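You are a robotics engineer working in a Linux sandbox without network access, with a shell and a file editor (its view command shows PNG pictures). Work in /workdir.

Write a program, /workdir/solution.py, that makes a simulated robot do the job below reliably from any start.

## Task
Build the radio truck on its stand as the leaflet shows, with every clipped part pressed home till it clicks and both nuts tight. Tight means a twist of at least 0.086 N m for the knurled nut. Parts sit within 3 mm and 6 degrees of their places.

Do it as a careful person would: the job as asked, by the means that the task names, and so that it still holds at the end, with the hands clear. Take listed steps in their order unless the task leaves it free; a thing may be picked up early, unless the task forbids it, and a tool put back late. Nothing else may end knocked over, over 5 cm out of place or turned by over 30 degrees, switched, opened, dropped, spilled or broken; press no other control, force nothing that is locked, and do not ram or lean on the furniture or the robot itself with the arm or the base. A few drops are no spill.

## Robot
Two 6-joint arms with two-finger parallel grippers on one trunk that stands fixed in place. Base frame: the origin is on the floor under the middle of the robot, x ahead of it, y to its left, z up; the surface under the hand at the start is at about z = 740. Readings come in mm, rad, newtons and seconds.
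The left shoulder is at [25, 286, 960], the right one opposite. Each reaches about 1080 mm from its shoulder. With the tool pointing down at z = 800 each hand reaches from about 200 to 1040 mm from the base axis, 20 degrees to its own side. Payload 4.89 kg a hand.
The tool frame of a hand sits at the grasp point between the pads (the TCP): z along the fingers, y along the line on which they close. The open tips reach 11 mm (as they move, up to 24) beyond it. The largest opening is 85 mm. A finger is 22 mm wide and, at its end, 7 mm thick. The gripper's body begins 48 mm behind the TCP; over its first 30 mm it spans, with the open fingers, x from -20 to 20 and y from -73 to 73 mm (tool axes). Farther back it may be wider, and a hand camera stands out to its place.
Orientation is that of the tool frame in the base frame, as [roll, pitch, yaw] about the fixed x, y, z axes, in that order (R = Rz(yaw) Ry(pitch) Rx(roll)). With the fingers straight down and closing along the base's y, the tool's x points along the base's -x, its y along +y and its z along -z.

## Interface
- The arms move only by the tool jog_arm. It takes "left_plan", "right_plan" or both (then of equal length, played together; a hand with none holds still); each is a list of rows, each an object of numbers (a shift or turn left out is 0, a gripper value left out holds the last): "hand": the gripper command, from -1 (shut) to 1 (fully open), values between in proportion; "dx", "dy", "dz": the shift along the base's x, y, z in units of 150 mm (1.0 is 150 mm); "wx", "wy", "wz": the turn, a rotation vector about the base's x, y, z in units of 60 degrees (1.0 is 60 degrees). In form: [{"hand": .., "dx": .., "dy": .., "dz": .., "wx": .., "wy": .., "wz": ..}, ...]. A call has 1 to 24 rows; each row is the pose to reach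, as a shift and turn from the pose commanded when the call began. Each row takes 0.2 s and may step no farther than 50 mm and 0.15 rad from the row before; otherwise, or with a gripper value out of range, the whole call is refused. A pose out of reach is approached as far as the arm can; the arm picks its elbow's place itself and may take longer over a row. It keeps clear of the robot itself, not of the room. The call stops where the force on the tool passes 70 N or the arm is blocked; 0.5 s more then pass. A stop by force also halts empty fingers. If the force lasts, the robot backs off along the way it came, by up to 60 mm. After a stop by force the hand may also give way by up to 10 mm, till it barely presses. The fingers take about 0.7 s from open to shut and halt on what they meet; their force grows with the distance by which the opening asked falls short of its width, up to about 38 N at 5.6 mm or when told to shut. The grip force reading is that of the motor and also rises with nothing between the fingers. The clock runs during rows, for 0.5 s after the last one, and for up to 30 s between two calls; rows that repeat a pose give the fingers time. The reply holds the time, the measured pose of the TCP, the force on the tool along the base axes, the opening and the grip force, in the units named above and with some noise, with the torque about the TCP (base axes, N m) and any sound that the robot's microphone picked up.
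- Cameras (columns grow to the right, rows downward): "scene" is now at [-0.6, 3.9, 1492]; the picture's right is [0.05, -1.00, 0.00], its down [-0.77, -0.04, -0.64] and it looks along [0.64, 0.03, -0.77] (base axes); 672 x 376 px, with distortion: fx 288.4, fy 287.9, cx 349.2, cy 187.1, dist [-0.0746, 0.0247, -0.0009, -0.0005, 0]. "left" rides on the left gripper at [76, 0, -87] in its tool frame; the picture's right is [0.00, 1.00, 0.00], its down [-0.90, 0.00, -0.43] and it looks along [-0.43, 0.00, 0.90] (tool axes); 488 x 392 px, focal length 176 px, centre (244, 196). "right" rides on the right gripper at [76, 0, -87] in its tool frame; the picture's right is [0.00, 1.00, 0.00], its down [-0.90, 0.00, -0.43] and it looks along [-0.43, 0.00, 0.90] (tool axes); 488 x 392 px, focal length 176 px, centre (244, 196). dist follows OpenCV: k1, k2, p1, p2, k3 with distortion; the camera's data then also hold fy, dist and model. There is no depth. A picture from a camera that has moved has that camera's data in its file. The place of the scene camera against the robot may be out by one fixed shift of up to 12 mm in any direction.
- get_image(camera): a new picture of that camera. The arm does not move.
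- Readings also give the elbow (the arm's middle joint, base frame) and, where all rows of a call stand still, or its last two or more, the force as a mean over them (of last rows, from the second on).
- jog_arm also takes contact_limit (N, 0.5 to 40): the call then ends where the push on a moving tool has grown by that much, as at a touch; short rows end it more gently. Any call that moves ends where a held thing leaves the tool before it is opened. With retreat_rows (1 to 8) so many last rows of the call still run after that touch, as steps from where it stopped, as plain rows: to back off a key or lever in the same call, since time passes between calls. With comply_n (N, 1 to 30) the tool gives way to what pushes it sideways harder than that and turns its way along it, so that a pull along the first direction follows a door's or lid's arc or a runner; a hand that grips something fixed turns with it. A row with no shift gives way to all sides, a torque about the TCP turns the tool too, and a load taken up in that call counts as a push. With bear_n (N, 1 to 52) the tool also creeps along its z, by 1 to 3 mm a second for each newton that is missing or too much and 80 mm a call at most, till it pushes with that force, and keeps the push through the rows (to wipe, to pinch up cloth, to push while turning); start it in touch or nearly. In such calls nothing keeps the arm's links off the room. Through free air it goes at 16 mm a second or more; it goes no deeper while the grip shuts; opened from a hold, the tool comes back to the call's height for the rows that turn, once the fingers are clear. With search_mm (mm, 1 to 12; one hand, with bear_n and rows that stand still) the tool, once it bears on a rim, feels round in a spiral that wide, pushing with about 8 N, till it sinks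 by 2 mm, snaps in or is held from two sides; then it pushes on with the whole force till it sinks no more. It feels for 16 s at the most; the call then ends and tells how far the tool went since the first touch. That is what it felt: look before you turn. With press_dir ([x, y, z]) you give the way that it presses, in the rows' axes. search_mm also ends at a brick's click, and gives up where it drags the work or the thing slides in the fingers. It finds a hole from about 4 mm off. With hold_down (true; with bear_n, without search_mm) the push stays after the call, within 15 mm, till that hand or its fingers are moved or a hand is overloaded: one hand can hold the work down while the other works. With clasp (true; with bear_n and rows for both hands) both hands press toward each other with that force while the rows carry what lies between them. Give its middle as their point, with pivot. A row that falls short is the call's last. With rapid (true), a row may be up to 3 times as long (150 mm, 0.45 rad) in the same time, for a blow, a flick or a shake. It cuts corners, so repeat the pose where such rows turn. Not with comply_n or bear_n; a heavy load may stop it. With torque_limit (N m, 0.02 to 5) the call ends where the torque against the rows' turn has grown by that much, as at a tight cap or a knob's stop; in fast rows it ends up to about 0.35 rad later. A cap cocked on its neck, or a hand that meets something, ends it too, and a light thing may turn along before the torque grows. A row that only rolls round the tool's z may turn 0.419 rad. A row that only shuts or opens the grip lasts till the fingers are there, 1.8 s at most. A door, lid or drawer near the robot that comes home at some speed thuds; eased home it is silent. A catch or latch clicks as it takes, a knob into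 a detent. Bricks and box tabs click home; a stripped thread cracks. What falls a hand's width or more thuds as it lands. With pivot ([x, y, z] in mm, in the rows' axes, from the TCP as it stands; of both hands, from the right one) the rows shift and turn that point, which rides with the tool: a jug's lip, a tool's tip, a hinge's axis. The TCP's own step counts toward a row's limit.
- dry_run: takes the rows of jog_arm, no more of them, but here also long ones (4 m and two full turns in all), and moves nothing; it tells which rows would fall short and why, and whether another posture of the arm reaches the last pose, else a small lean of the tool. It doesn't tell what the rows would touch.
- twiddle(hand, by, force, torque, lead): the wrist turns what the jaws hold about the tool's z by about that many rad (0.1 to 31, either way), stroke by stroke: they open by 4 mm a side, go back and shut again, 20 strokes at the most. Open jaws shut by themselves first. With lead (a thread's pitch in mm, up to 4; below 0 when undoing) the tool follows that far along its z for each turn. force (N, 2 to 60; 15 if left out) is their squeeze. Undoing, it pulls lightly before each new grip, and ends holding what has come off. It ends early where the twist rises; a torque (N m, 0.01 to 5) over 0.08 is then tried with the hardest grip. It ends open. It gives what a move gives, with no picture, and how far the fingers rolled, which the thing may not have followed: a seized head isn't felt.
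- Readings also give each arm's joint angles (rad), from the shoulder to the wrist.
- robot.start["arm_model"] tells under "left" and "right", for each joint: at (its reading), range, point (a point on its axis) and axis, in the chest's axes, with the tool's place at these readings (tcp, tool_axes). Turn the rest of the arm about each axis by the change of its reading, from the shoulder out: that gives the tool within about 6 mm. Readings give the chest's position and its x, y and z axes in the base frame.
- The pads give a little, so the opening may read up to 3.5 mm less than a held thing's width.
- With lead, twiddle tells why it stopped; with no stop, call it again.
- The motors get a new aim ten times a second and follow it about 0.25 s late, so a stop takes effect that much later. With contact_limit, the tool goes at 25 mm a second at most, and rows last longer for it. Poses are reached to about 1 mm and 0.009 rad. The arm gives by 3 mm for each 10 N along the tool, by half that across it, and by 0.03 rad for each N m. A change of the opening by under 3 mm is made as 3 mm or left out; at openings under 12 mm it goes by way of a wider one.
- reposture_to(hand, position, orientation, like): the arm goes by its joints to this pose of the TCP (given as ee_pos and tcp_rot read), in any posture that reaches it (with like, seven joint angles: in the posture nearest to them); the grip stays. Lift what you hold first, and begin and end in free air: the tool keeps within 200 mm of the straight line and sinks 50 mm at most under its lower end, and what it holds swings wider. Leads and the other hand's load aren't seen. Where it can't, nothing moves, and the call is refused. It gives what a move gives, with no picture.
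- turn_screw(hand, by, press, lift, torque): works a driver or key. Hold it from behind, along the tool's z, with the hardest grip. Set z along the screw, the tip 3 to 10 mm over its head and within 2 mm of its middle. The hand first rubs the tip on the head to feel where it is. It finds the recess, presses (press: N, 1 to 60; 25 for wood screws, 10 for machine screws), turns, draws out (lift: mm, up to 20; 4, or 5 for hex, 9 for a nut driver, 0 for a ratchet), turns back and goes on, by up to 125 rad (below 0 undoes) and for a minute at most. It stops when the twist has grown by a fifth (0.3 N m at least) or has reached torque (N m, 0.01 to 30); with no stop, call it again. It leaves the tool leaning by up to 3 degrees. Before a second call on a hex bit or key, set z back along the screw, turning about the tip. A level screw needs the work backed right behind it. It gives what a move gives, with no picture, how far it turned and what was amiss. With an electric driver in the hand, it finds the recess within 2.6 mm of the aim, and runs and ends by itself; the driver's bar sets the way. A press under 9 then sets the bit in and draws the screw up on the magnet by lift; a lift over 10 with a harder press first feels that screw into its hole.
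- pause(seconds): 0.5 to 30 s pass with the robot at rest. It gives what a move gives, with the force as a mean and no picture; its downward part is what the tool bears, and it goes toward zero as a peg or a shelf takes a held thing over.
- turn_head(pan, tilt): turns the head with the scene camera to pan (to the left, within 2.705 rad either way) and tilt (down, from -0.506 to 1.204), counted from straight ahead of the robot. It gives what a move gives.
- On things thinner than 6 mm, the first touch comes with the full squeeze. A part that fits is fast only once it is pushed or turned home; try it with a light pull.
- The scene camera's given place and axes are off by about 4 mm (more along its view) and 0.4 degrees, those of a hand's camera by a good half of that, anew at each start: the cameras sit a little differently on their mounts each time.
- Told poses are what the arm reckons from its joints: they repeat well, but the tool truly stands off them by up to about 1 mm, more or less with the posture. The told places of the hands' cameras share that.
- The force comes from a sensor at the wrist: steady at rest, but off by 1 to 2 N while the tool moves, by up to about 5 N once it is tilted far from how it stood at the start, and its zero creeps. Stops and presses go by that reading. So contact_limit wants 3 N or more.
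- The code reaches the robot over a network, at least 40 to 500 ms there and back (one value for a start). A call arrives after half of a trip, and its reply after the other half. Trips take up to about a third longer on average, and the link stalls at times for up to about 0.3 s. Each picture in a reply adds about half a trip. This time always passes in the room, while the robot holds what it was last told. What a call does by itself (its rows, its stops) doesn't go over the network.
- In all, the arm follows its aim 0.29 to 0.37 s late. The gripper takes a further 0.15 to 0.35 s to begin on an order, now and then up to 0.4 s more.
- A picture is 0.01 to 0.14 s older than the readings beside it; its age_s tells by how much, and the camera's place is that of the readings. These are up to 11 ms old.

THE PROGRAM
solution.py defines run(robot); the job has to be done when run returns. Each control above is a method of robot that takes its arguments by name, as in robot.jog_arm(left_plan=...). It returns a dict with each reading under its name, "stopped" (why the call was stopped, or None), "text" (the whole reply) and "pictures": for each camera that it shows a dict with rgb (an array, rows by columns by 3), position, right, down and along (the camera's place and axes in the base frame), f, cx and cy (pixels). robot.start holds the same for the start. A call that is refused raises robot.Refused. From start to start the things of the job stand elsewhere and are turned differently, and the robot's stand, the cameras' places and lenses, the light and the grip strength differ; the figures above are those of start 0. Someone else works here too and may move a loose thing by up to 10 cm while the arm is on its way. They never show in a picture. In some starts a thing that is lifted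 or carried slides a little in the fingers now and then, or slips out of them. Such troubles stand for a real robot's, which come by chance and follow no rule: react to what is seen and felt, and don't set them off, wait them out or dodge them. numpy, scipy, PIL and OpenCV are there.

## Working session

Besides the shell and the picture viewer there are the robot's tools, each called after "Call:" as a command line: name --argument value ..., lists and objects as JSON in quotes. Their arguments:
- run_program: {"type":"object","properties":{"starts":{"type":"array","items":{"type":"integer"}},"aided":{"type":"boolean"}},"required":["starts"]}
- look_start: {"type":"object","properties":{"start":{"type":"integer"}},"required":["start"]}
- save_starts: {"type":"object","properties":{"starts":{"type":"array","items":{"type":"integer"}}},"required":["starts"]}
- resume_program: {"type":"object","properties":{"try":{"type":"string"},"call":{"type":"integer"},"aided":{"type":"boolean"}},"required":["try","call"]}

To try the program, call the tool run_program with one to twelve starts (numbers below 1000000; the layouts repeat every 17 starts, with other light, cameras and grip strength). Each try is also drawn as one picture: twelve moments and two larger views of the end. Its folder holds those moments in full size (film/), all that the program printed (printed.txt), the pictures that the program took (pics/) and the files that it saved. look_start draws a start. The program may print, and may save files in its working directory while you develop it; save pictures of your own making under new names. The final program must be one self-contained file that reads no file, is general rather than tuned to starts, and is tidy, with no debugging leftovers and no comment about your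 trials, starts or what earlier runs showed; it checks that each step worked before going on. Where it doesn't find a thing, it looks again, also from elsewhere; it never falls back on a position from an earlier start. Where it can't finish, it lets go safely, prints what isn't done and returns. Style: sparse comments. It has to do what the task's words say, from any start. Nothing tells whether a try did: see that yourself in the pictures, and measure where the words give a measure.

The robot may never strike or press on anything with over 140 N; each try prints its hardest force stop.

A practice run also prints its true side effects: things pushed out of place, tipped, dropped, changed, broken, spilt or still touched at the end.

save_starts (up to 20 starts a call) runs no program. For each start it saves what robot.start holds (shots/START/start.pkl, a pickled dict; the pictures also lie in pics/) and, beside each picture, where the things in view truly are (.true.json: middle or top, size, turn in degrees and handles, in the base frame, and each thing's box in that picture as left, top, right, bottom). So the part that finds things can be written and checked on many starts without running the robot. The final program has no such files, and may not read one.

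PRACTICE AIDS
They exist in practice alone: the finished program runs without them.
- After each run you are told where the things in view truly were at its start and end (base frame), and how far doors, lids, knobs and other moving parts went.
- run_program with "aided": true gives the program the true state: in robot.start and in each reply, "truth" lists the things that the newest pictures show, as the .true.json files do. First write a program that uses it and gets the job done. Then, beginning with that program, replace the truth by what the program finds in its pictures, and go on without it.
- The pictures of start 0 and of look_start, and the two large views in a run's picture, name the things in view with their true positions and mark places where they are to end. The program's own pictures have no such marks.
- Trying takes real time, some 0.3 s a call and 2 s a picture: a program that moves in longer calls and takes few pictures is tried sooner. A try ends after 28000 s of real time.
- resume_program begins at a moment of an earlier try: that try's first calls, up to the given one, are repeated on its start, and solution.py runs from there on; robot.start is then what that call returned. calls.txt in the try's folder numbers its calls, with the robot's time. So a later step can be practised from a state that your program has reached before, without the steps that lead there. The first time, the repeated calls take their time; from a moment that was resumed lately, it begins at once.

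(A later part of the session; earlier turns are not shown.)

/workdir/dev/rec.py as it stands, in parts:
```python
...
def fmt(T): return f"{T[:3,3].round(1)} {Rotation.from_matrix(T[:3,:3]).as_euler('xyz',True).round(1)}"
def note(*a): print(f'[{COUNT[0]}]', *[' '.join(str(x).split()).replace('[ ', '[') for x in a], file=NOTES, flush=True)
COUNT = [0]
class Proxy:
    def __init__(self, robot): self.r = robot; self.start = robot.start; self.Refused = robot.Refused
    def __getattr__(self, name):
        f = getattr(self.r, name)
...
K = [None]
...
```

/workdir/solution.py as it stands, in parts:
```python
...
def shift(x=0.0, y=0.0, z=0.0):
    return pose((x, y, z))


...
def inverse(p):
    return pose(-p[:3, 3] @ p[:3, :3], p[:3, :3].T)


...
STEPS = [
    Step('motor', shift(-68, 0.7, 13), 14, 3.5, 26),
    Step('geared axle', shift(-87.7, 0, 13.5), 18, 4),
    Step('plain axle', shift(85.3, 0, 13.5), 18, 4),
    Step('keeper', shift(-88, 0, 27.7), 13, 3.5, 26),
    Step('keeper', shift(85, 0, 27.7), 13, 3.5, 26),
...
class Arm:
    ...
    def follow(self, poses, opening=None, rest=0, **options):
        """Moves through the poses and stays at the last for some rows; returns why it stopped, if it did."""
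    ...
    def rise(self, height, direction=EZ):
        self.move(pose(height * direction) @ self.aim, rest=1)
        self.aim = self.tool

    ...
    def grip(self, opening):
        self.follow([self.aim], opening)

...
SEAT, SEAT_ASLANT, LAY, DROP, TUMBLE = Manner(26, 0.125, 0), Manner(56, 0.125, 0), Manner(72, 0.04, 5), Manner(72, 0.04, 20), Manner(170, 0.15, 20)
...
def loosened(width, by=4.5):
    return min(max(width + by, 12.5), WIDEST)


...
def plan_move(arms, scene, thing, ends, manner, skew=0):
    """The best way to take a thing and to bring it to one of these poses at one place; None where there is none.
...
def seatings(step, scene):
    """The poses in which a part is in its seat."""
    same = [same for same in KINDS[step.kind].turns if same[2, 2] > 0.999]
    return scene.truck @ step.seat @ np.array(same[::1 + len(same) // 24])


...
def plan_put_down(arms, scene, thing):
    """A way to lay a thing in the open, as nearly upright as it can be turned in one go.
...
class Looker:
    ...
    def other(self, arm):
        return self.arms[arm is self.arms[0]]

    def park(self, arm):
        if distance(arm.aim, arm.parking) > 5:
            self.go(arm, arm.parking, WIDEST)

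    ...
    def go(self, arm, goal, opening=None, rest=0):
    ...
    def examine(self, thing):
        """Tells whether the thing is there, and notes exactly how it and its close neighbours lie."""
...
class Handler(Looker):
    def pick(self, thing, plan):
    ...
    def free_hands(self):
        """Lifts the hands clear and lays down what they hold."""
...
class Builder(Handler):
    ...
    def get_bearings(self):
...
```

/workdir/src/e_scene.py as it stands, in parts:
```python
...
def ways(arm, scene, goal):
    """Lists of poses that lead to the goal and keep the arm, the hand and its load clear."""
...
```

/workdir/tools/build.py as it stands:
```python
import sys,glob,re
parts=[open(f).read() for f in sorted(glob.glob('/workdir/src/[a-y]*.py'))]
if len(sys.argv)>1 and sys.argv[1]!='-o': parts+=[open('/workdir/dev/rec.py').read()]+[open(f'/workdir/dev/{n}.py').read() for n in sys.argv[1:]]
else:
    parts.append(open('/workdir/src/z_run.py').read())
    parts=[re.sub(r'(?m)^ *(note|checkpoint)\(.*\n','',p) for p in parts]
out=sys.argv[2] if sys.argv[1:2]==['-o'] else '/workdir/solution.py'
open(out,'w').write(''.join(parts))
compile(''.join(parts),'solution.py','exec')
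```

```bash
cd /workdir; grep -h -B3 -A1 "slipped in the fingers" runs/04[0-4]_*/notes.txt | grep -E "left the tool|slipped|gripped|thud" | cut -c1-150 | head -80
```

```text
[115] gripped 41.6 42 [0. -0. 0.1] [0.1 -0.1 0.2]
[116] > jog_arm {} stopped in row 2 (left hand): the held thing left the tool | 
[116] !! TROUBLE the motor has slipped in the fingers
[115] gripped 41.6 42 [0. -0. -0.2] [-0.7 -0.2 0.3]
[118] > jog_arm {} stopped in row 7 (left hand): the held thing left the tool | heard: thud
[118] !! TROUBLE the motor has slipped in the fingers
[174] gripped 24.1 24.7 [-0.3 0. 0.7] [0.3 0.6 0.2]
[177] > jog_arm {} stopped in row 6 (left hand): the held thing left the tool | 
[177] !! TROUBLE the geared axle has slipped in the fingers
[116] gripped 41.5 42 [0.1 0. 0.1] [0.6 -0.4 0.1]
[119] > jog_arm {} stopped in row 4 (left hand): the held thing left the tool | 
[119] !! TROUBLE the motor has slipped in the fingers
[489] gripped 22.8 23 [0.1 0. -0.2] [1.8 -1. 0.4]
[490] > jog_arm {} stopped in row 2 (left hand): the held thing left the tool | 
[490] !! TROUBLE the servo has slipped in the fingers
[1023] gripped 56.4 56 [0.2 0. 0. ] [-0.7 -0.9 -0.6]
[1024] > jog_arm {} stopped in row 2 (right hand): the held thing left the tool | 
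[1024] !! TROUBLE the body has slipped in the fingers
[1142] gripped 56.4 56 [-0.2 0. -0.5] [-1.1 -1.4 -0.2]
[1145] > jog_arm {} stopped in row 6 (right hand): the held thing left the tool | heard: thud
[1145] !! TROUBLE the body has slipped in the fingers
[607] gripped 16.1 15.6 [-0.1 0. 0.4] [0.1 0.6 0.6]
[610] > jog_arm {} stopped in row 9 (left hand): the held thing left the tool | heard: thud
[610] !! TROUBLE the nut has slipped in the fingers
[1132] gripped 30.0 30 [-0.1 -0. -0.2] [0. 0.5 -0.2]
[1135] > jog_arm {} stopped in row 7 (right hand): the held thing left the tool | heard: thud
[1135] !! TROUBLE the spoiler has slipped in the fingers
[291] gripped 18.2 18.7 [0.2 0. -0.1] [0.4 1.7 0.1]
[292] > jog_arm {} stopped in row 2 (left hand): the held thing left the tool | 
[292] !! TROUBLE the plain axle has slipped in the fingers
[110] gripped 41.5 42 [-0.3 -0. -0.2] [0.6 0.5 0.4]
[113] > jog_arm {} stopped in row 7 (left hand): the held thing left the tool | heard: thud
[113] !! TROUBLE the motor has slipped in the fingers
[1140] gripped 30.1 30 [0.2 -0. -0.7] [0.3 0.9 0.1]
[1143] > jog_arm {} stopped in row 10 (right hand): the held thing left the tool | heard: thud
[1143] !! TROUBLE the spoiler has slipped in the fingers
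[530] gripped 15.8 16 [-0.2 0. -0.6] [-0.3 -0.5 1.6]
[533] > jog_arm {} stopped in row 7 (left hand): the held thing left the tool | heard: thud
[533] !! TROUBLE the receiver has slipped in the fingers
```

```bash
cd /workdir; cat > dev/drops.py <<'E'
def drop_one(k, t, rng):
    sc = k.scene
    try:
        if not k.examine(t): return
        step = next(s for s in STEPS if s.kind == t.kind)
        plan = plan_move(k.arms, sc, t, seatings(step, sc), SEAT) or plan_put_down(k.arms, sc, t)
        if not plan: return note('no plan to drop', t.kind)
        arm = plan.arm
        k.pick(t, plan)
        k.park(k.other(arm))
        way = next(filter(arm.can_follow, itertools.islice(ways(arm, sc, shift(z=30) @ plan.end @ plan.grasp.tool), 12)))
        n = int(rng.integers(1, 7))
        arm.follow(way[:n], rest=1)
        note('== DROP', t.kind, n, fmt(inverse(sc.room) @ arm.tool))
        arm.load = None
        arm.grip(loosened(plan.grasp.width, 20)); arm.rise(60)
        sc.fallen.add(t.kind); sc.stale = True
    except Trouble as e:
        note('!! TROUBLE (drop)', e); k.free_hands()
def run(robot):
    k = K[0] = Builder(Proxy(robot))
    try:
        k.get_bearings()
        rng = np.random.default_rng(int(abs(k.scene.truck[:2, 3].sum()) * 1000) % 99991)
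        things = [t for t in k.scene.loose if t.kind != 'aerial']
        for i in rng.permutation(len(things))[:7]:
            if things[i] in k.scene.loose: drop_one(k, things[i], rng)
    except Exception: note('!! END', traceback.format_exc()[-900:])
    go(k)
E
tools/py tools/build.py full drops; tools/py tools/lint.py solution.py | grep -v "unused local" | head; sed -n 1,400p src/e_scene.py | grep -n "def ways" -A45
```

```text
undefined solid .top
undefined place .top
unused def restore
unused def __getattr__
unused global restore
unused global json
unused global os
attrs never set: ['arm', 'seat', 'grasp', 'catch', 'end', 'cost', 'entry', 'tolist']
longest line 308 lines 2180
157:def ways(arm, scene, goal):
158-    """Lists of poses that lead to the goal and keep the arm, the hand and its load clear."""
159-    carried = [(gripper(round(arm.opening)), np.eye(4))] + ([(arm.load.thing.solid, arm.load.held)] if arm.load else [])
160-    obstacles = scene.obstacles()
161-
162-    def room_at(tool):
163-        return np.min([(clearance(solid, tool @ place, obstacles), clearance(solid, tool @ place, aerials(obstacles), 15 + BERTH))
164-                       for solid, place in carried], axis=0)
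165-
166-    def passable(tool, margin):
167-        aside = [np.linalg.norm(tool[:2, 3] - end[:2, 3]) for end, _, _ in ends]
168-        lowest = min(apply(tool @ place, solid.corners)[:, 2].min() for solid, place in carried)
169-        if min(aside) > 40 and lowest < scene.table + 82:
170-            return False
171-        needed = np.min([room - 0.5 + away * margin / 80 for (_, room, _), away in zip(ends, aside)], axis=0)
172-        return (room_at(tool) >= np.minimum(needed, margin)).all()
173-
174-    ends = [(end, room_at(end), arm_clearance(arm, end, scene)) for end in (arm.aim, goal)]
175-    least = min(0, ends[0][2]) - 4
176-    for margin in np.array([(12, 12 + BERTH), (4, 4 + BERTH), (4, 4)]):
177-        for corners in routes(arm.aim, goal, scene.table):
178-            try:
179-                way = [p for a, b in itertools.pairwise([arm.aim] + corners + [goal]) if not np.allclose(a, b) for p in arm.line(a, b)]
180-            except Trouble:
181-                continue
182-            between = [nudged(a, share * difference(b, a)) for a, b in itertools.pairwise([arm.aim] + way) for share in (1 / 3, 2 / 3, 1)]
183-            if all(passable(tool, margin) for tool in between) and all(arm_clearance(arm, tool, scene) > least for tool in way):
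184-                yield way or [goal]
```

```bash
cd /workdir; cat src/g_find.py
```

```text
# ---------------------------------------------------------------- finding the loose parts

CUBE = Rotation.create_group('O').as_matrix()
SLANTS = [unit(np.array(v, float)) for v in itertools.product((-1, 0, 1), repeat=3) if any(v)]
Finding = collections.namedtuple('Finding', 'place support length match merit')


def normalised(kind, place):
    """Of the poses in which a part looks the same, the most upright."""
    if kind in ('motor', 'geared axle', 'plain axle') and angle(abs(place[:3, 1]), EZ) > 5:
        x = unit(np.cross(place[:3, 1], EZ))
        return pose(place[:3, 3], np.c_[x, place[:3, 1], np.cross(x, place[:3, 1])])
    return max(place @ KINDS[kind].turns, key=lambda same: round(same[2, 2], 3))


def find_leaflet(scene, views):
    near = [view for x in (-210, 210) for view in nearest_views(views, apply(scene.room, np.array([x, 190, TABLE])), 3)]
    fits = [refine(LEAFLET, scene.room @ shift(x, y), near, (15, 15, 0.3, 0.001, 0.001, 0.02), (6, 5, 4, 3, 2)) for x in range(-48, 49, 12) for y in (185, 197)]
    best = max(fits, key=lambda fit: fit.support)
    if best.support > 0.55:
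        foot = apply(inverse(scene.room) @ best.place, np.array([(-214.0, -6, 0), (214, -6, 0)]))
        scene.walls = room_solid(foot[:, 0], foot[:, 1].min())
    note('leaflet', fmt(inverse(scene.room) @ best.place), best.support)


def bench_grid(scene, extent):
    """Points over the bench, and which of them a loose part may cover. The extent goes from 0 to 2."""
    local = np.stack(np.meshgrid(np.arange(-592.0, (480, 480, 700)[extent], 3), np.arange((-285.0, -345, -385)[extent], 340, 3), [TABLE + 8.0]), -1)[:, :, 0]
    flat = local.reshape(-1, 3)
    allowed = (scene.walls.depth(flat) > 0) & (NEIGHBOURS.depth(flat) > 0)
    return apply(scene.room, local), allowed.reshape(local.shape[:2])


def candidates(kind, count, scene, views, extent, known):
    """Places where a part of this kind may lie, likeliest first; those known from before count double."""
    solid, found = SOLIDS[kind], []
    grid, allowed = bench_grid(scene, extent)
    grounds = [(scene.floor, allowed & (abs(apply(inverse(scene.board), grid)[..., :2]) > (138, 34)).any(-1), 1)]
    if kind in scene.fallen:
        grounds.append((scene.deck(), scene.over_truck(grid), 2.5))
    for (floor, where, lean), (colour, side) in itertools.product(grounds, zip(KINDS[kind].colours, np.sort(solid.high - solid.low)[::2])):
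        size = min(np.ptp(solid.skin[0][solid.skin[2] == colour], axis=0).min().clip(11), 30)
        grid[..., 2] = floor(grid) + min(side, 60) - min(size, side) / 2
        for point in blobs(colour, grid, views, size, count + 6, where):
            if near := nearest_views(views, point, 4):
                score, place = search(solid, colour, KINDS[kind].ups, point, near, floor, 3000 if kind == 'aerial' else 500, lean)[0]
                thing = Thing(kind, normalised(kind, place))
                found.append((score * (1 - 2 * agreement(solid, place, near)[1]) * 0.3 ** scene.doubts(thing) * (1 + any(thing.resembles(other) for other in known)), thing))
    distinct = []
    for merit, thing in sorted(found, key=lambda entry: -entry[0]):
        if merit > 0 and scene.walls.depth(apply(inverse(scene.room), thing.middle[None] + 10 * EZ))[0] > 0 and all(np.linalg.norm(thing.middle - other.middle) > solid.radius for other in distinct):
            distinct.append(thing)
    return distinct


def take_stock(scene, views, extent):
    """Finds the parts that are not yet fitted, large ones first, so that small ones are not mistaken for pieces of them."""
    wanted, known = scene.wanted(), scene.loose
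    standing = Thing('aerial', scene.board @ AERIAL_HOLDER)
    seen = refine(standing.solid, standing.place, nearest_views(views, standing.middle, 5), (2, 2, 1, 0.02, 0.02, 0.01), (3, 2, 1.5))
    note('standing aerial', round(seen.support, 2))
    scene.loose = [standing] if wanted['aerial'] and seen.support > 0.3 + 0.1 * scene.doubts(standing) else []
    wanted['aerial'] -= len(scene.loose)
    for view in views:
        for solid, place in scene.built() + [(thing.solid, thing.place) for thing in scene.loose]:
            view.explain(solid, place)
    for kind in KINDS:
        for thing in candidates(kind, wanted[kind], scene, views, extent, known)[:wanted[kind]] if wanted[kind] else ():
            scene.loose.append(thing)
            for view in views:
                view.explain(thing.solid, thing.place)


def laid_flat(thing, scene):
    """The pose with a face or a round side on the floor, if the thing is close to that."""
    solid, place = thing.solid, thing.place
    sides = np.vstack([np.eye(3), -np.eye(3)]) @ place[:3, :3].T
    if thing.kind in ('nut', 'stopper'):
        sides = np.vstack([sides[2::3], unit(EZ - place[2, 2] * place[:3, 2])])
    up = sides[sides[:, 2].argmax()]
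    flat = pose(thing.middle, swing(up, EZ) @ place[:3, :3]) @ pose(-solid.middle)
    drop = apply(flat, solid.corners)[:, 2].min() - scene.floor(thing.middle)
    return shift(z=-drop) @ flat if angle(up, EZ) < 5 + 200 / solid.radius and abs(drop) < 5 else None


def rested(thing, scene, views, screens):
    """The pose refined by its edges, and whether the part lies flat, which is then a further hint."""
    solid = thing.solid
    free = refine(solid, thing.place, views, (4, 4, 4, 0.15, 0.15, 0.3), screens=screens)
    for place in (free.place, thing.place):
        flat = laid_flat(Thing(thing.kind, normalised(thing.kind, place)), scene)
        if flat is not None:
            level = refine(solid, flat, views, (4, 4, 0.4, 0.002, 0.002, 0.3), screens=screens)
            if level.support > free.support - 0.02 - 1 / solid.radius:
                return level, True
    return free._replace(place=normalised(thing.kind, free.place)), False


def look_alikes(solid, place):
    """The poses in which the solid fills about the same box."""
    size = solid.high - solid.low
    return [place @ pose(solid.middle, axes) @ pose(-solid.middle) for axes in CUBE if abs(abs(axes) @ size - size).max() < 3.3]


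def alike(kind, first, second):
    middle = SOLIDS[kind].middle
    nearest = np.einsum('ij,hij->h', first[:3, :3], (second @ KINDS[kind].turns)[:, :3, :3]).max()
    return nearest > 1 + 2 * np.cos(0.2) and np.linalg.norm(apply(first, middle) - apply(second, middle)) < 2.5


def identify(thing, scene, views, instead=None):
    """Tells from close views which way up and round the part lies, or how one of another kind would lie in its place."""
    screens, floor = scene.round_about(thing), scene.deck() if scene.on_truck(thing) else scene.floor
    if instead:
        thing = Thing(instead, thing.place @ pose(thing.solid.middle - SOLIDS[instead].middle))
    solid, kind, tried, findings = thing.solid, KINDS[thing.kind], [], []

    def consider(places, anyway=False):
        for place in places:
            if anyway or not any(alike(thing.kind, place, other) for other in tried):
                fit, flat = rested(Thing(thing.kind, place), scene, views, screens)
                tried.extend([place, fit.place])
                match = np.subtract(*agreement(solid, fit.place, views))
                merit = 0.3 * match + 0.2 * holes_seen(solid, fit.place, views, 0.05 if thing.kind == 'receiver' else 0.15) + flat / solid.radius
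                findings.append(Finding(*fit, match, merit))
        length = np.mean([found.length for found in findings])
        return max(findings, key=lambda found: (found.support - 0.35) * found.length / length + found.merit)

    best = consider([thing.place])
    point = apply(thing.place, 20 * EZ) if thing.kind == 'aerial' else thing.middle
    for ups, tries, lean in ((kind.ups, 1000, 1), (SLANTS, 150, 2)):
        guesses = search(solid, kind.colours[0], ups, point, views, floor, tries, lean)
        best = consider([place for score, place in guesses[:5] if score > 0.7 * guesses[0][0]])
        best = consider(look_alikes(solid, best.place))
    for _ in range(6):
        best = consider([nudged(best.place, RANDOM.normal(size=6) * (1.2, 1.2, 1.2, 0.07, 0.07, 0.03))], True)
    return best


def convincing(thing, found, scene):
    """A place that stays the likeliest after more and more surveys is judged more leniently."""
    doubts = scene.doubts(thing)
    fitted = any(step.kind == thing.kind and distance(scene.truck @ step.seat, found.place) < 5 for step in scene.fitted)
    coloured = found.match > 0.15 - 0.07 * doubts or found.support > 0.6 or thing.kind == 'aerial'
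    return not fitted and coloured and found.support > 0.45 - 0.04 * doubts - 0.25 * max(0, found.match - 0.4)


def outdone(thing, found, scene, views):
    """Whether a part of another kind, as large or larger and of the same colour, fits the views of this place better."""
    middle = apply(found.place, thing.solid.middle)[None]
    for kind in scene.wanted() if found.support < 0.7 else ():
        if kind not in (thing.kind, 'aerial') and KINDS[kind].colours == KINDS[thing.kind].colours and 0.9 * thing.solid.radius < SOLIDS[kind].radius:
            rival = identify(thing, scene, views, kind)
            note('rival', kind, f's{rival.support:.2f} m{rival.match:.2f} l{rival.length:.0f}', round(SOLIDS[kind].depth(apply(inverse(rival.place), middle))[0], 1))
            if rival.support > found.support + 0.08 and rival.match > found.match - 0.1 and SOLIDS[kind].depth(apply(inverse(rival.place), middle))[0] < 2:
                return True
    return False
```

Call:
run_program --starts '[301,305,310,314]' --aided true

```text
start 301: the program ran to its end; ended at 2636 s after 1301 calls; force stops 0; side effects: none; picture: runs/046_start301/film.png
truly, at the start (base frame, mm): geared axle middle [757.0, 412.0, 784.0], turned -6.0 degrees; plain axle middle [789.0, 196.0, 784.0], turned 175.0 degrees; battery pack middle [764.0, 527.0, 763.0], turned -77.0 degrees; battery strap middle [560.0, 73.0, 760.0], turned -107.0 degrees; truck body middle [793.0, -215.0, 784.0], turned -90.0 degrees; truck motor middle [501.0, 234.0, 752.0], turned -32.0 degrees; axle keeper middle [498.0, 52.0, 752.0], turned 168.0 degrees; axle keeper middle [582.0, 520.0, 766.0], turned -67.0 degrees; steering servo middle [711.0, 553.0, 751.0], turned -178.0 degrees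; receiver middle [542.0, 169.0, 748.0], turned -99.0 degrees; knurled nut middle [636.0, 172.0, 760.0], turned 160.0 degrees; knurled nut middle [611.0, -5.0, 760.0], turned -12.0 degrees; bumper middle [666.0, -236.0, 762.0], turned 140.0 degrees; bumper middle [799.0, 53.0, 762.0], turned 33.0 degrees; post stopper middle [632.0, -45.0, 761.0], turned -128.0 degrees; post stopper middle [673.0, -160.0, 761.0], turned 144.0 degrees
truly, at the end (base frame, mm): geared axle middle [682.0, 178.0, 794.0], turned -89.0 degrees; plain axle middle [684.0, 5.0, 794.0], turned 91.0 degrees; battery pack middle [683.0, 98.0, 790.0], turned 90.0 degrees; battery strap middle [683.0, 98.0, 806.0], turned -90.0 degrees; truck body middle [683.0, 90.0, 831.0], turned -90.0 degrees; truck motor middle [683.0, 158.0, 794.0], turned -90.0 degrees; axle keeper middle [683.0, 178.0, 809.0], turned -90.0 degrees; axle keeper middle [684.0, 5.0, 809.0], turned 90.0 degrees; steering servo middle [667.0, 35.0, 796.0], turned -89.0 degrees; receiver middle [698.0, 35.0, 789.0], turned 90.0 degrees; knurled nut middle [683.0, 137.0, 809.0], turned 17.0 degrees; bumper middle [682.0, 219.0, 789.0], turned 90.0 degrees; bumper middle [684.0, -39.0, 789.0], turned 91.0 degrees; post stopper middle [684.0, -14.0, 832.0], turned -97.0 degrees; spoiler middle [682.0, 166.0, 842.0], turned -90.0 degrees; lamp bar middle [683.0, 86.0, 861.0], turned -90.0 degrees
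undone []

start 305: the program ran to its end; ended at 3069 s after 1549 calls; force stops 0; side effects: none; picture: runs/046_start305/film.png
truly, at the start (base frame, mm): geared axle middle [788.0, 351.0, 784.0], turned 151.0 degrees; plain axle middle [445.0, 358.0, 770.0], turned 168.0 degrees; battery pack middle [726.0, 484.0, 763.0], turned 122.0 degrees; battery strap middle [796.0, 58.0, 760.0], turned -96.0 degrees; truck body middle [819.0, -318.0, 783.0], turned 126.0 degrees; truck motor middle [652.0, 516.0, 752.0], turned -67.0 degrees; axle keeper middle [510.0, 93.0, 759.0], turned 64.0 degrees; axle keeper middle [581.0, 513.0, 750.0], turned -92.0 degrees; steering servo middle [554.0, 354.0, 760.0], turned -149.0 degrees; receiver middle [726.0, 88.0, 762.0], turned -99.0 degrees; knurled nut middle [793.0, -119.0, 760.0], turned -45.0 degrees; knurled nut middle [507.0, 16.0, 760.0], turned 57.0 degrees; bumper middle [542.0, -361.0, 762.0], turned -57.0 degrees; bumper middle [594.0, -237.0, 762.0], turned 88.0 degrees; post stopper middle [640.0, -136.0, 761.0], turned -173.0 degrees; post stopper middle [776.0, 177.0, 761.0], turned -118.0 degrees
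truly, at the end (base frame, mm): geared axle middle [632.0, 128.0, 794.0], turned -90.0 degrees; plain axle middle [635.0, -45.0, 794.0], turned 91.0 degrees; truck body middle [634.0, 40.0, 831.0], turned -90.0 degrees; bumper middle [633.0, 169.0, 789.0], turned 91.0 degrees; bumper middle [634.0, -89.0, 789.0], turned 91.0 degrees; post stopper middle [634.0, -64.0, 832.0], turned -18.0 degrees; spoiler middle [633.0, 116.0, 842.0], turned -90.0 degrees; lamp bar middle [634.0, 36.0, 861.0], turned -90.0 degrees; aerial tube middle [661.0, -26.0, 888.0], turned -114.0 degrees
undone []

start 310: the program ran to its end; ended at 3010 s after 1594 calls; force stops 0; side effects: none; picture: runs/046_start310/film.png
truly, at the start (base frame, mm): geared axle middle [825.0, 315.0, 784.0], turned -90.0 degrees; plain axle middle [872.0, 442.0, 784.0], turned -128.0 degrees; battery pack middle [588.0, 202.0, 758.0], turned 168.0 degrees; battery strap middle [796.0, 195.0, 760.0], turned -116.0 degrees; truck body middle [844.0, -262.0, 784.0], turned -91.0 degrees; truck motor middle [672.0, 618.0, 752.0], turned -86.0 degrees; axle keeper middle [592.0, 339.0, 752.0], turned -1.0 degrees; axle keeper middle [563.0, 426.0, 752.0], turned 107.0 degrees; steering servo middle [865.0, 159.0, 760.0], turned -45.0 degrees; receiver middle [657.0, 223.0, 762.0], turned -88.0 degrees; knurled nut middle [807.0, 68.0, 760.0], turned 75.0 degrees; knurled nut middle [726.0, -78.0, 760.0], turned 155.0 degrees; bumper middle [656.0, -161.0, 762.0], turned -69.0 degrees; bumper middle [593.0, -18.0, 757.0], turned -38.0 degrees; post stopper middle [548.0, 1.0, 747.0], turned -66.0 degrees; post stopper middle [803.0, 119.0, 761.0], turned -70.0 degrees
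truly, at the end (base frame, mm): geared axle middle [733.0, 178.0, 794.0], turned -90.0 degrees; plain axle middle [734.0, 5.0, 794.0], turned -89.0 degrees; truck body middle [734.0, 90.0, 831.0], turned -90.0 degrees; bumper middle [733.0, 219.0, 789.0], turned -90.0 degrees; bumper middle [733.0, -39.0, 789.0], turned -90.0 degrees; post stopper middle [733.0, -14.0, 832.0], turned -152.0 degrees; spoiler middle [734.0, 166.0, 842.0], turned -89.0 degrees; lamp bar middle [734.0, 86.0, 861.0], turned -90.0 degrees; aerial tube middle [761.0, 24.0, 888.0], turned -46.0 degrees
undone []

start 314: the program ran to its end; ended at 2509 s after 1262 calls; force stops 0; side effects: none; picture: runs/046_start314/film.png
truly, at the start (base frame, mm): geared axle middle [533.0, 550.0, 770.0], turned -69.0 degrees; plain axle middle [725.0, 300.0, 784.0], turned -90.0 degrees; battery pack middle [586.0, 159.0, 763.0], turned 165.0 degrees; battery strap middle [719.0, 104.0, 760.0], turned -13.0 degrees; truck body middle [783.0, -406.0, 784.0], turned 135.0 degrees; truck motor middle [761.0, 403.0, 766.0], turned 77.0 degrees; axle keeper middle [489.0, 172.0, 759.0], turned -76.0 degrees; axle keeper middle [832.0, 310.0, 750.0], turned 4.0 degrees; steering servo middle [487.0, 67.0, 751.0], turned -7.0 degrees; receiver middle [459.0, 284.0, 748.0], turned 12.0 degrees; knurled nut middle [729.0, 6.0, 760.0], turned -70.0 degrees; knurled nut middle [461.0, -134.0, 746.0], turned 141.0 degrees; bumper middle [557.0, -36.0, 762.0], turned 153.0 degrees; bumper middle [730.0, -179.0, 762.0], turned -6.0 degrees; post stopper middle [683.0, -211.0, 761.0], turned 149.0 degrees; post stopper middle [795.0, 138.0, 761.0], turned 96.0 degrees
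truly, at the end (base frame, mm): geared axle middle [633.0, 78.0, 794.0], turned 90.0 degrees; plain axle middle [634.0, -95.0, 794.0], turned -89.0 degrees; truck body middle [634.0, -10.0, 831.0], turned -90.0 degrees; bumper middle [634.0, -139.0, 789.0], turned 90.0 degrees; bumper middle [633.0, 119.0, 789.0], turned 90.0 degrees; post stopper middle [633.0, 96.0, 832.0], turned 78.0 degrees; spoiler middle [633.0, 66.0, 842.0], turned -89.0 degrees; lamp bar middle [634.0, -14.0, 861.0], turned -91.0 degrees; aerial tube middle [661.0, -76.0, 888.0], turned -117.0 degrees
undone []
```

```bash
cd /workdir; cat tools/s.sh; for s in 301 305 310 314; do echo "=== $s"; grep -E "DROP|TROUBLE|lay open|TAKE OFF|SEARCHED|END|DONE|no plan|SURVEY|fast" runs/046_start$s/notes.txt | cut -c1-130; done
```

```text
#!/bin/bash
# summary of a batch: s.sh RUNNO
for d in /workdir/runs/$1_*; do echo "== ${d##*/} $(tail -1 $d/calls.txt | cut -d' ' -f1-3) $(grep -h 'DONE' $d/notes.txt | cut -c1-120) rolled $(grep -h '] rolled' $d/notes.txt | cut -d' ' -f3 | xargs) surveys $(grep -c SURVEY $d/notes.txt)"; grep -E "!!|\] fast|off aim|heard.*(pop|crack|thud)" $d/notes.txt | cut -c1-${W:-130} | head -${N:-14}; done
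=== 301
[98] SURVEY 2 30 [('aerial', [256, 17, 36]), ('body', [305, 111, 4]), ('geared axle', [-322, 74, 2]), ('plain axle', [-106, 106, 2
[117] == DROP receiver 6 [-70.4 -176.9 69.5] [-179.9 0.1 -128.9]
[140] == DROP servo 1 [-457.5 28.3 64.1] [179.8 -11.1 -178.8]
[162] == DROP geared axle 2 [-269.6 67.6 149.1] [-179.9 -0.3 -96.2]
[186] == DROP stopper 2 [95. -42.1 74.5] [180. -0. -67.1]
[208] == DROP bumper 1 [36.7 116.2 65.7] [179.8 0.1 -56.4]
[231] == DROP strap 1 [17.9 -122.2 68.9] [-179.6 -0.5 -17.1]
[253] == DROP spoiler 3 [314.8 -137. 109.3] [-180. 0.2 147.2]
[344] SURVEY 59 87 [('aerial', [256, 17, 36]), ('body', [306, 111, 3]), ('geared axle', [-313, 112, 2]), ('plain axle', [-106, 106
[394] -- lay open nut left [2.8 0. 23.3] [180. 7.5 0. ] 15.6 2.9
[448] -- lay open nut right [0. 0. 23.5] [180. 0. 0.] 15.6 1.8
[474] -- lay open stopper right [-10.2 0. 22.3] [180. 7.5 180. ] 14 6.2
[590] -- lay open receiver left [0. 23.1 9.6] [180. 67.5 90. ] 26 8.6
[615] -- lay open receiver left [0. 23.1 9.6] [180. 67.5 90. ] 26 8.2
[672] -- lay open servo left [1.9 22. 0. ] [90. 0. 15.] 29.7 11.0
[699] -- lay open servo left [0. 22.7 10.1] [180. -60. -90.] 23 8.8
[739] SEARCHED [-2.3 0.9 1.2] [-0.1 0.3 0.1]
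[771] SEARCHED [-0.1 0.1 -0.8] [-0.7 0.8 1.3]
[1022] SEARCHED [-0.7 -1.6 -0.7] [-1.6 -0.2 2.3]
[1053] SEARCHED [-0.3 0.8 0.5] [-2.1 0.5 1.7]
[1251] -- lay open spoiler right [3.2 -45. 52.1] [180. 7.5 0. ] 2 6.5
[1301] DONE [] cpu 280
=== 305
[100] SURVEY 2 31 [('aerial', [256, 17, 36]), ('body', [361, 189, 2]), ('geared axle', [-311, 155, 2]), ('plain axle', [-318, -189
[120] == DROP battery 5 [-310.2 65. 109. ] [179.8 -7.6 -158.4]
[142] == DROP keeper 3 [-57.1 -122.5 109.1] [-165.9 1.2 -33.8]
[164] == DROP motor 2 [-470. 19.2 78.2] [180. -15.3 -156.7]
[189] == DROP nut 6 [-46.7 0.6 80.5] [-179.8 -0.1 -60.1]
[214] == DROP strap 1 [-17.9 163. 69. ] [180. 0.3 174.2]
[238] == DROP lamp bar 4 [155.7 106.2 78.6] [179.8 -0.1 -101.6]
[261] == DROP spoiler 5 [72.3 -93.8 110.3] [-179.7 -0. -133.5]
[356] SURVEY 60 89 [('aerial', [256, 17, 36]), ('body', [361, 188, 2]), ('geared axle', [-311, 155, 3]), ('plain axle', [-319, -18
[365] -- lay open nut left [-26.4 0. -0.8] [0. 67.5 0. ] 15.6 35.2
[402] !! TROUBLE the fingers met something on the way to the motor
[413] -- lay open motor left [0. -3. 19.6] [180. 22.5 -90. ] 24 10.2
[478] -- lay open receiver left [0. 0. 23.8] [180. 0. 180.] 16 1.4
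[535] -- lay open spoiler right [0. 0. 39.7] [180. 0. 90.] 30 2.2
[590] -- lay open keeper left [11.8 0. 3.9] [180. -67.5 180. ] 69 5.0
[651] -- lay open keeper right [14.9 0. -2.4] [0. 75. 180.] 69 7.5
[694] SEARCHED [0.1 -1.8 -0.5] [-0.4 0.9 2.2]
[742] -- lay open servo left [0. 22.7 10.1] [180. -60. -90.] 23 8.9
[857] -- lay open nut right [-21.7 0. 11. ] [180. 67.5 180. ] 15.6 9.0
[992] SEARCHED [-0.3 0.4 -1.2] [1.5 -0.1 1.4]
[1119] SEARCHED [-2.5 -0.4 1.5] [1.2 -0.1 3.3]
[1154] SEARCHED [0.9 -1.2 -0.2] [-5.4 -1.8 9.7]
[1169] -- lay open stopper right [-22.7 0. 8.7] [180. 67.5 180. ] 14 15.3
[1195] -- lay open stopper right [-22.7 0. 8.7] [180. -67.5 0. ] 14 12.1
[1220] -- lay open stopper right [24.6 0. 4.1] [180. 67.5 0. ] 14 16.3
[1247] -- lay open stopper right [21.7 0. 11. ] [180. -67.5 180. ] 14 9.8
[1312] -- lay open stopper left [-21.7 0. 11. ] [180. 67.5 180. ] 14 10.3
[1337] -- lay open stopper left [21.7 0. 11. ] [180. -67.5 180. ] 14 9.5
[1362] -- lay open stopper left [24.6 0. 4.1] [180. 67.5 0. ] 14 15.3
[1387] -- lay open stopper left [21.7 0. 11. ] [180. -67.5 180. ] 14 9.6
[1427] SEARCHED [0.1 -0.8 0.4] [-0.3 -0.4 0.5]
[1509] SEARCHED [-0. 0.3 0.5] [0.9 -0.1 3.1]
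[1549] DONE [] cpu 403
=== 310
[88] SURVEY 2 27 [('aerial', [256, 17, 36]), ('body', [353, 110, 3]), ('geared axle', [-226, 94, 3]), ('plain axle', [-353, 140, 3
[110] == DROP nut 4 [106.7 -5.3 109.3] [-179.8 0.1 -21.3]
[134] == DROP strap 6 [-86.8 51.5 109. ] [-180. -0. -57.]
[156] == DROP plain axle 1 [-381.4 102.2 108.9] [-180. -0.1 -38.2]
[181] == DROP body 2 [352.4 110.2 118.9] [179.7 0. -0.8]
[205] == DROP stopper 6 [-22. -79.3 88.4] [179.9 0.2 -104.9]
[227] == DROP keeper 3 [-234.8 -129.6 109.4] [-179.8 -0.1 -100.4]
[250] == DROP receiver 5 [-19.8 -21.2 109.2] [179.7 0.1 -179.5]
[335] SURVEY 56 81 [('aerial', [256, 17, 36]), ('body', [352, 110, 4]), ('geared axle', [-225, 94, 3]), ('plain axle', [-553, 261,
[356] SEARCHED [-1.4 -0.8 1.7] [1.6 0.1 1.9]
[372] -- lay open strap left [0. 0. 29.] [180. 0. 0.] 7 4.1
[397] -- lay open stopper left [23.6 0. 6.4] [180. 67.5 0. ] 14 13.3
[437] SEARCHED [-1.4 1.9 -1.3] [-5.2 -4. 8.5]
[453] -- lay open receiver right [0. -23.1 9.6] [180. 67.5 -90. ] 26 8.1
[478] -- lay open lamp bar right [0. 0. 18.1] [180. 0. 0.] 50 2.1
[521] SEARCHED [-4. 0.9 -1.3] [-3. 3.5 9.4]
[550] SEARCHED [-1.8 -1.2 1.1] [0.9 1.5 2. ]
[566] -- lay open keeper left [1.9 0. -15.6] [0. 7.5 180. ] 69 6.8
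[591] -- lay open keeper left [14.9 0. -2.4] [0. 75. 180.] 69 7.1
[662] SEARCHED [-1.1 -0.8 -0.2] [0.5 0.1 0.6]
[680] -- lay open servo left [0. 22.2 -3. ] [90. -90. 0.] 23 3.0
[689] !! TROUBLE the fingers did not close on the servo
[781] SURVEY 151 176 [('aerial', [256, 17, 36]), ('body', [352, 109, 4]), ('spoiler', [332, -7, -4]), ('battery', [-111, -147, -23
[790] -- lay open servo left [0. 22.7 10.1] [180. 60. 90.] 23 9.3
[892] SEARCHED [-0.1 0.2 -1.7] [0.5 -3. 6.9]
[1001] -- lay open nut right [21.7 0. 11. ] [180. -67.5 180. ] 15.6 8.1
[1153] -- lay open bumper right [-17.1 0. 9.1] [180. 67.5 180. ] 58 7.0
[1214] !! TAKE OFF bumper
[1225] -- lay open bumper right [9.4 0. -14.2] [0. 22.5 180. ] 58 12.8
[1253] -- lay open bumper right [-17.1 0. 9.1] [180. 67.5 180. ] 58 7.2
[1294] SEARCHED [-0.6 0.4 1. ] [-0.2 -0.9 0.3]
[1313] -- lay open stopper left [21.7 0. 11. ] [180. -67.5 180. ] 14 9.9
[1374] -- lay open stopper left [21.7 0. 11. ] [180. 67.5 0. ] 14 10.0
[1414] SEARCHED [2.6 -1.1 1.7] [-3. 8.5 9.9]
[1438] -- lay open stopper left [-22.7 0. 8.7] [180. -67.5 0. ] 14 11.2
[1477] SEARCHED [0.3 -0.1 1.8] [0. 0.5 1.8]
[1523] SEARCHED [-0.4 -1.2 2. ] [-2.1 1.1 1.2]
[1594] DONE [] cpu 402
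=== 314
[100] SURVEY 2 31 [('aerial', [255, 17, 36]), ('body', [399, 151, 6]), ('geared axle', [-560, -99, -11]), ('plain axle', [-310, 94
[119] == DROP keeper 2 [-319.2 203.2 76.1] [179.4 -17.1 -85.9]
[142] == DROP bumper 3 [16.1 -71.5 108.9] [-179.8 0.1 -109.5]
[165] == DROP lamp bar 2 [385.2 -12.5 107.2] [179.9 -0.3 -135.5]
[187] == DROP bumper 5 [95.3 72.7 109.1] [179.9 -0. -72. ]
[211] == DROP receiver 3 [-267. -159.4 109.7] [-179.8 -0.1 -85.5]
[234] == DROP plain axle 3 [-292.4 132.8 150.1] [179.9 -0. -7.8]
[256] == DROP servo 5 [-82.1 -151.2 69.7] [-161.8 28.9 -144.2]
[352] SURVEY 60 89 [('aerial', [255, 17, 36]), ('body', [399, 151, 5]), ('geared axle', [-560, -99, -11]), ('plain axle', [-352, 1
[362] -- lay open motor left [0. -7.8 17.7] [180. -7.5 90. ] 24 5.0
[427] -- lay open strap left [0. 0. 29.] [180. 0. 180.] 7 1.4
[484] -- lay open bumper right [0. 0. 16.5] [180. 0. 0.] 58 1.7
[509] -- lay open bumper right [1.9 0. 16.4] [180. 7.5 0. ] 58 2.1
[565] -- lay open keeper left [13.8 0. 27.9] [180. 45. 0.] 32 7.1
[664] SEARCHED [-1.2 1. 0.2] [1.1 -0.5 0.7]
[682] -- lay open servo left [0. -22.7 10.1] [180. -60. 90.] 23 8.7
[1262] DONE [] cpu 260
```

```bash
cd /workdir; awk -F'[][]' '$2>=1125 && $2<=1432' runs/046_start305/notes.txt | cut -c1-170 | grep -v "borne\|settled"
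```

```text
[1125] ======== checkpoint 13 body cpu 293
[1135] examine body [203, 204, 205] [357.9 188. -4.7] [7.1 -4.3 -144. ] s0.50 m0.69 moved 3.8
[1135] -- mount body right [2.1 0. 25.7] [180. 15. 0.] 56 3.4
[1139] truck [-0.9 0.2 0. -0. -0. -0.4] s0.50 l1511
[1143] hover 207 [-0. -0.3 0.3 0.5 0.1 -0.3] s0.42 l423 [0.9 0.1]
[1146] gripped 56.7 56 [0.1 0. -0.2] [0.4 -0.4 1.3]
[1151] held 208 body [0.1 0.1 0.2 -0.8 -0.1 0.4] s0.45 l304 [0.8 0. ] first 0.00
[1153] touch [-0.4 0.1 19.2] [0.6 0.3 1.9]
[1154] > jog_arm {'bear_n': 8, 'search_mm': 3}  | the right tool went since the first touch: [0.7, -1.3, 0.1]
[1154] SEARCHED [0.9 -1.2 -0.2] [-5.4 -1.8 9.7]
[1158] seated body 209 [1.4 0.3 0.6 -0.7 0.2 -0.6] s0.48 l396 set()
[1158] ======== checkpoint 14 stopper cpu 303
[1169] examine stopper [210, 211, 212] [176.7 7.5 -20.1] [-90. -6.7 -22.8] s0.55 m0.36 moved 1.5
[1169] rival lamp bar s0.19 m-0.59 l167 -4.0
[1169] -- lay open stopper right [-22.7 0. 8.7] [180. 67.5 180. ] 14 15.3
[1173] hover 213 [-0.2 -0.5 0. 0. 0. -0. ] s0.56 l16 [0.3 0. ]
[1176] gripped 14.1 14 [-0.1 -0. 0.4] [1.8 -1.8 -1. ]
[1180] held 214 stopper [-0.4 0. -0.2 0. -0.8 -0. ] s0.52 l24 [0.4 0. ] first 0.00
[1182] put [227.9 -53.8 -17.7] [0. 22.8 120. ] [-0.6 -0.5 0.3] [-0.2 0.7 4.8]
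[1195] examine stopper [215, 216, 217] [231.4 -57.2 -20.1] [-90. 19.9 -146.6] s0.64 m0.46 moved 5.3
[1195] rival lamp bar s0.19 m-0.57 l181 -4.6
[1195] -- lay open stopper right [-22.7 0. 8.7] [180. -67.5 0. ] 14 12.1
[1199] hover 218 [0.2 0.2 -0. -0. -0. -0. ] s0.53 l25 [0.2 0. ]
[1202] gripped 13.5 14 [0.1 -0. 0.1] [-0.2 -0.1 2.5]
[1206] held 219 stopper [-1.5 0. -0.7 0. 1. 0. ] s0.68 l14 [0.7 0. ] first 0.22
[1208] put [228.1 -53.8 -17.7] [-0. 22.8 60. ] [0.1 -0.1 -0.4] [-0.2 0.7 1.9]
[1220] examine stopper [220, 221, 222] [227.8 -57.7 -20.1] [90. -26.8 100.8] s0.52 m0.37 moved 4.6
[1220] rival lamp bar s0.17 m-0.60 l230 -5.5
[1220] -- lay open stopper right [24.6 0. 4.1] [180. 67.5 0. ] 14 16.3
[1224] hover 223 [0.2 0.6 0. -0. -0. -0. ] s0.62 l18 [0.3 0. ]
[1227] gripped 14.1 14 [0.1 0. 0.1] [0.5 0.1 3. ]
[1231] held 224 stopper [0.6 0. 0.4 0. -1. -0. ] s0.47 l26 [0.5 0. ] first 0.05
[1233] put [227.9 -53.8 -14.3] [-0. -23.3 -60. ] [0.3 -0.1 -0.3] [0.6 0.4 2.8]
[1247] examine stopper [225, 226, 227] [231.3 -59.7 -20.2] [90. -13.7 20.2] s0.67 m0.38 moved 8.9
[1247] rival lamp bar s0.18 m-0.69 l244 2.0
[1247] -- lay open stopper right [21.7 0. 11. ] [180. -67.5 180. ] 14 9.8
[1251] hover 228 [0.3 0.8 0. -0. 0. 0.1] s0.54 l23 [0.2 0. ]
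[1254] gripped 14.1 14 [0.5 -0. -0.7] [0. 0.5 2.4]
[1258] held 229 stopper [-1.4 0. -0.7 0. 1. 0. ] s0.64 l14 [0.6 0. ] first 0.30
[1260] put [228.2 -53.9 -18.2] [0. -23.3 -150. ] [0.2 0.1 0. ] [0.6 -0.7 1. ]
[1273] examine stopper [230, 231, 232] [224.8 -55.9 -20. ] [0. -0. -143.1] s0.64 m0.34 moved 4.4
[1273] rival lamp bar s0.18 m-0.64 l224 -4.4
[1273] -- mount stopper right [0. 0. 21.5] [180. 0. 0.] 14 2.1
[1277] hover 233 [0.2 0.2 -0. 0. -0. -0. ] s0.60 l23 [0.4 0. ]
[1280] gripped 13.5 14 [0.1 0. 0.3] [0.6 0.5 1.1]
[1284] held 234 stopper [-0.6 -0. 0.1 -0. -0. -0. ] s0.58 l14 [0.1 0. ] first 0.07
[1284] truck [1.3 -0.2 0.2 -0. 0. -0.1] s0.40 l835
[1286] touch [0.3 0.4 1.9] [0.4 -0.4 1.1]
[1294] fingertips [0.3 -0.2 0.8] [0.9 0.4 2.1]
[1298] > jog_arm {'bear_n': 24}  | heard: snap
[1300] ======== checkpoint 15 stopper cpu 350
[1312] examine stopper [235, 236, 237] [-137.9 143.2 -20.2] [90. 86.9 -133.9] s0.55 m0.41 moved 2.4
[1312] rival lamp bar s0.19 m-0.58 l190 -5.1
[1312] -- lay open stopper left [-21.7 0. 11. ] [180. 67.5 180. ] 14 10.3
[1316] hover 238 [-0. -0.2 -0. 0. -0. 0.1] s0.47 l20 [0.5 0. ]
[1319] gripped 14.1 14 [0.6 0. -0.5] [-0.1 0. -0.5]
[1323] held 239 stopper [-0.2 0. -0.1 0. -0.4 -0. ] s0.39 l22 [0.5 0. ] first 0.00
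[1325] put [-336.1 -29.8 -18.2] [0. 22.8 120. ] [-0.7 0.1 0.4] [-0.5 -1.4 1.9]
[1337] examine stopper [240, 241, 242] [-335. -34.1 -20.1] [90. -58.5 25.3] s0.60 m0.55 moved 4.8
[1337] rival lamp bar s0.20 m-0.68 l221 5.2
[1337] -- lay open stopper left [21.7 0. 11. ] [180. -67.5 180. ] 14 9.5
[1341] hover 243 [0.4 -0.1 -0. -0. 0. 0. ] s0.56 l24 [0.3 0. ]
[1344] gripped 14.1 14 [0.1 0. 0.6] [-0.6 -1.1 0.2]
[1348] held 244 stopper [-1.5 -0. -0.7 -0. 1.2 -0. ] s0.64 l14 [0.7 0. ] first 0.28
[1350] put [-336.3 -30. -18.2] [-0. -23.3 0. ] [0.2 -0. 0. ] [-0.3 -2.2 -0.6]
[1362] examine stopper [245, 246, 247] [-333.7 -29. -20.1] [-90. -79.7 72.3] s0.54 m0.50 moved 3.4
[1362] rival lamp bar s0.18 m-0.63 l222 1.5
[1362] -- lay open stopper left [24.6 0. 4.1] [180. 67.5 0. ] 14 15.3
[1366] hover 248 [0.3 -0.4 -0. 0. 0. 0. ] s0.58 l23 [0.7 0. ]
[1369] gripped 14.4 14 [-0.4 -0. -0.3] [-0.3 -0.1 -0.1]
[1373] held 249 stopper [0. 0. -0.1 0. -0.6 -0. ] s0.44 l24 [0.5 0. ] first 0.00
[1375] put [-336.2 -29.9 -14.3] [-0. -23.3 -30. ] [0.1 0. -0.8] [-1.3 -1.8 0.1]
[1387] examine stopper [250, 251, 252] [-333.5 -34.1 -20.2] [-90. -61.4 -126.6] s0.59 m0.61 moved 7.6
[1387] rival lamp bar s0.14 m-0.59 l189 -2.4
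[1387] -- lay open stopper left [21.7 0. 11. ] [180. -67.5 180. ] 14 9.6
[1392] hover 253 [0.1 0.2 -0. -0. 0. 0.1] s0.61 l24 [0.4 0. ]
[1395] gripped 13.5 14 [-0.4 0. -0.5] [-1. -1.4 -0.4]
[1399] held 254 stopper [-1.3 -0. -0.6 -0. 1. -0. ] s0.64 l14 [0.6 0. ] first 0.24
[1401] put [-336.2 -30.1 -18.2] [-0. -23.3 30. ] [-0.6 0.3 0.4] [-0.2 -1.4 -0.5]
[1413] examine stopper [255, 256, 257] [-333.2 -28.9 -20.1] [-0. 0. 32.6] s0.61 m0.49 moved 3.8
[1413] rival lamp bar s0.18 m-0.62 l223 1.5
[1413] -- mount stopper left [0. 0. 21.5] [180. 0. 180.] 14 2.5
[1417] hover 258 [0.5 -0.2 -0. -0. -0. 0. ] s0.69 l21 [0.5 0. ]
[1420] gripped 13.5 14 [-0.1 -0. 0.2] [-0.4 -0.8 -0.2]
[1424] held 259 stopper [-0.4 0. 0.2 0. -0. -0. ] s0.54 l14 [0. 0.] first 0.05
[1424] truck [1.1 0.4 -0.1 0. 0. -0.3] s0.38 l906
[1426] touch [0.4 -0.4 8.6] [-2. 0.5 7.5]
[1427] > jog_arm {'bear_n': 8, 'search_mm': 3} stopped in row 5 (left hand): it sank and bears again, or is held from two sides | the left tool went since the first touch
[1427] SEARCHED [0.1 -0.8 0.4] [-0.3 -0.4 0.5]
```

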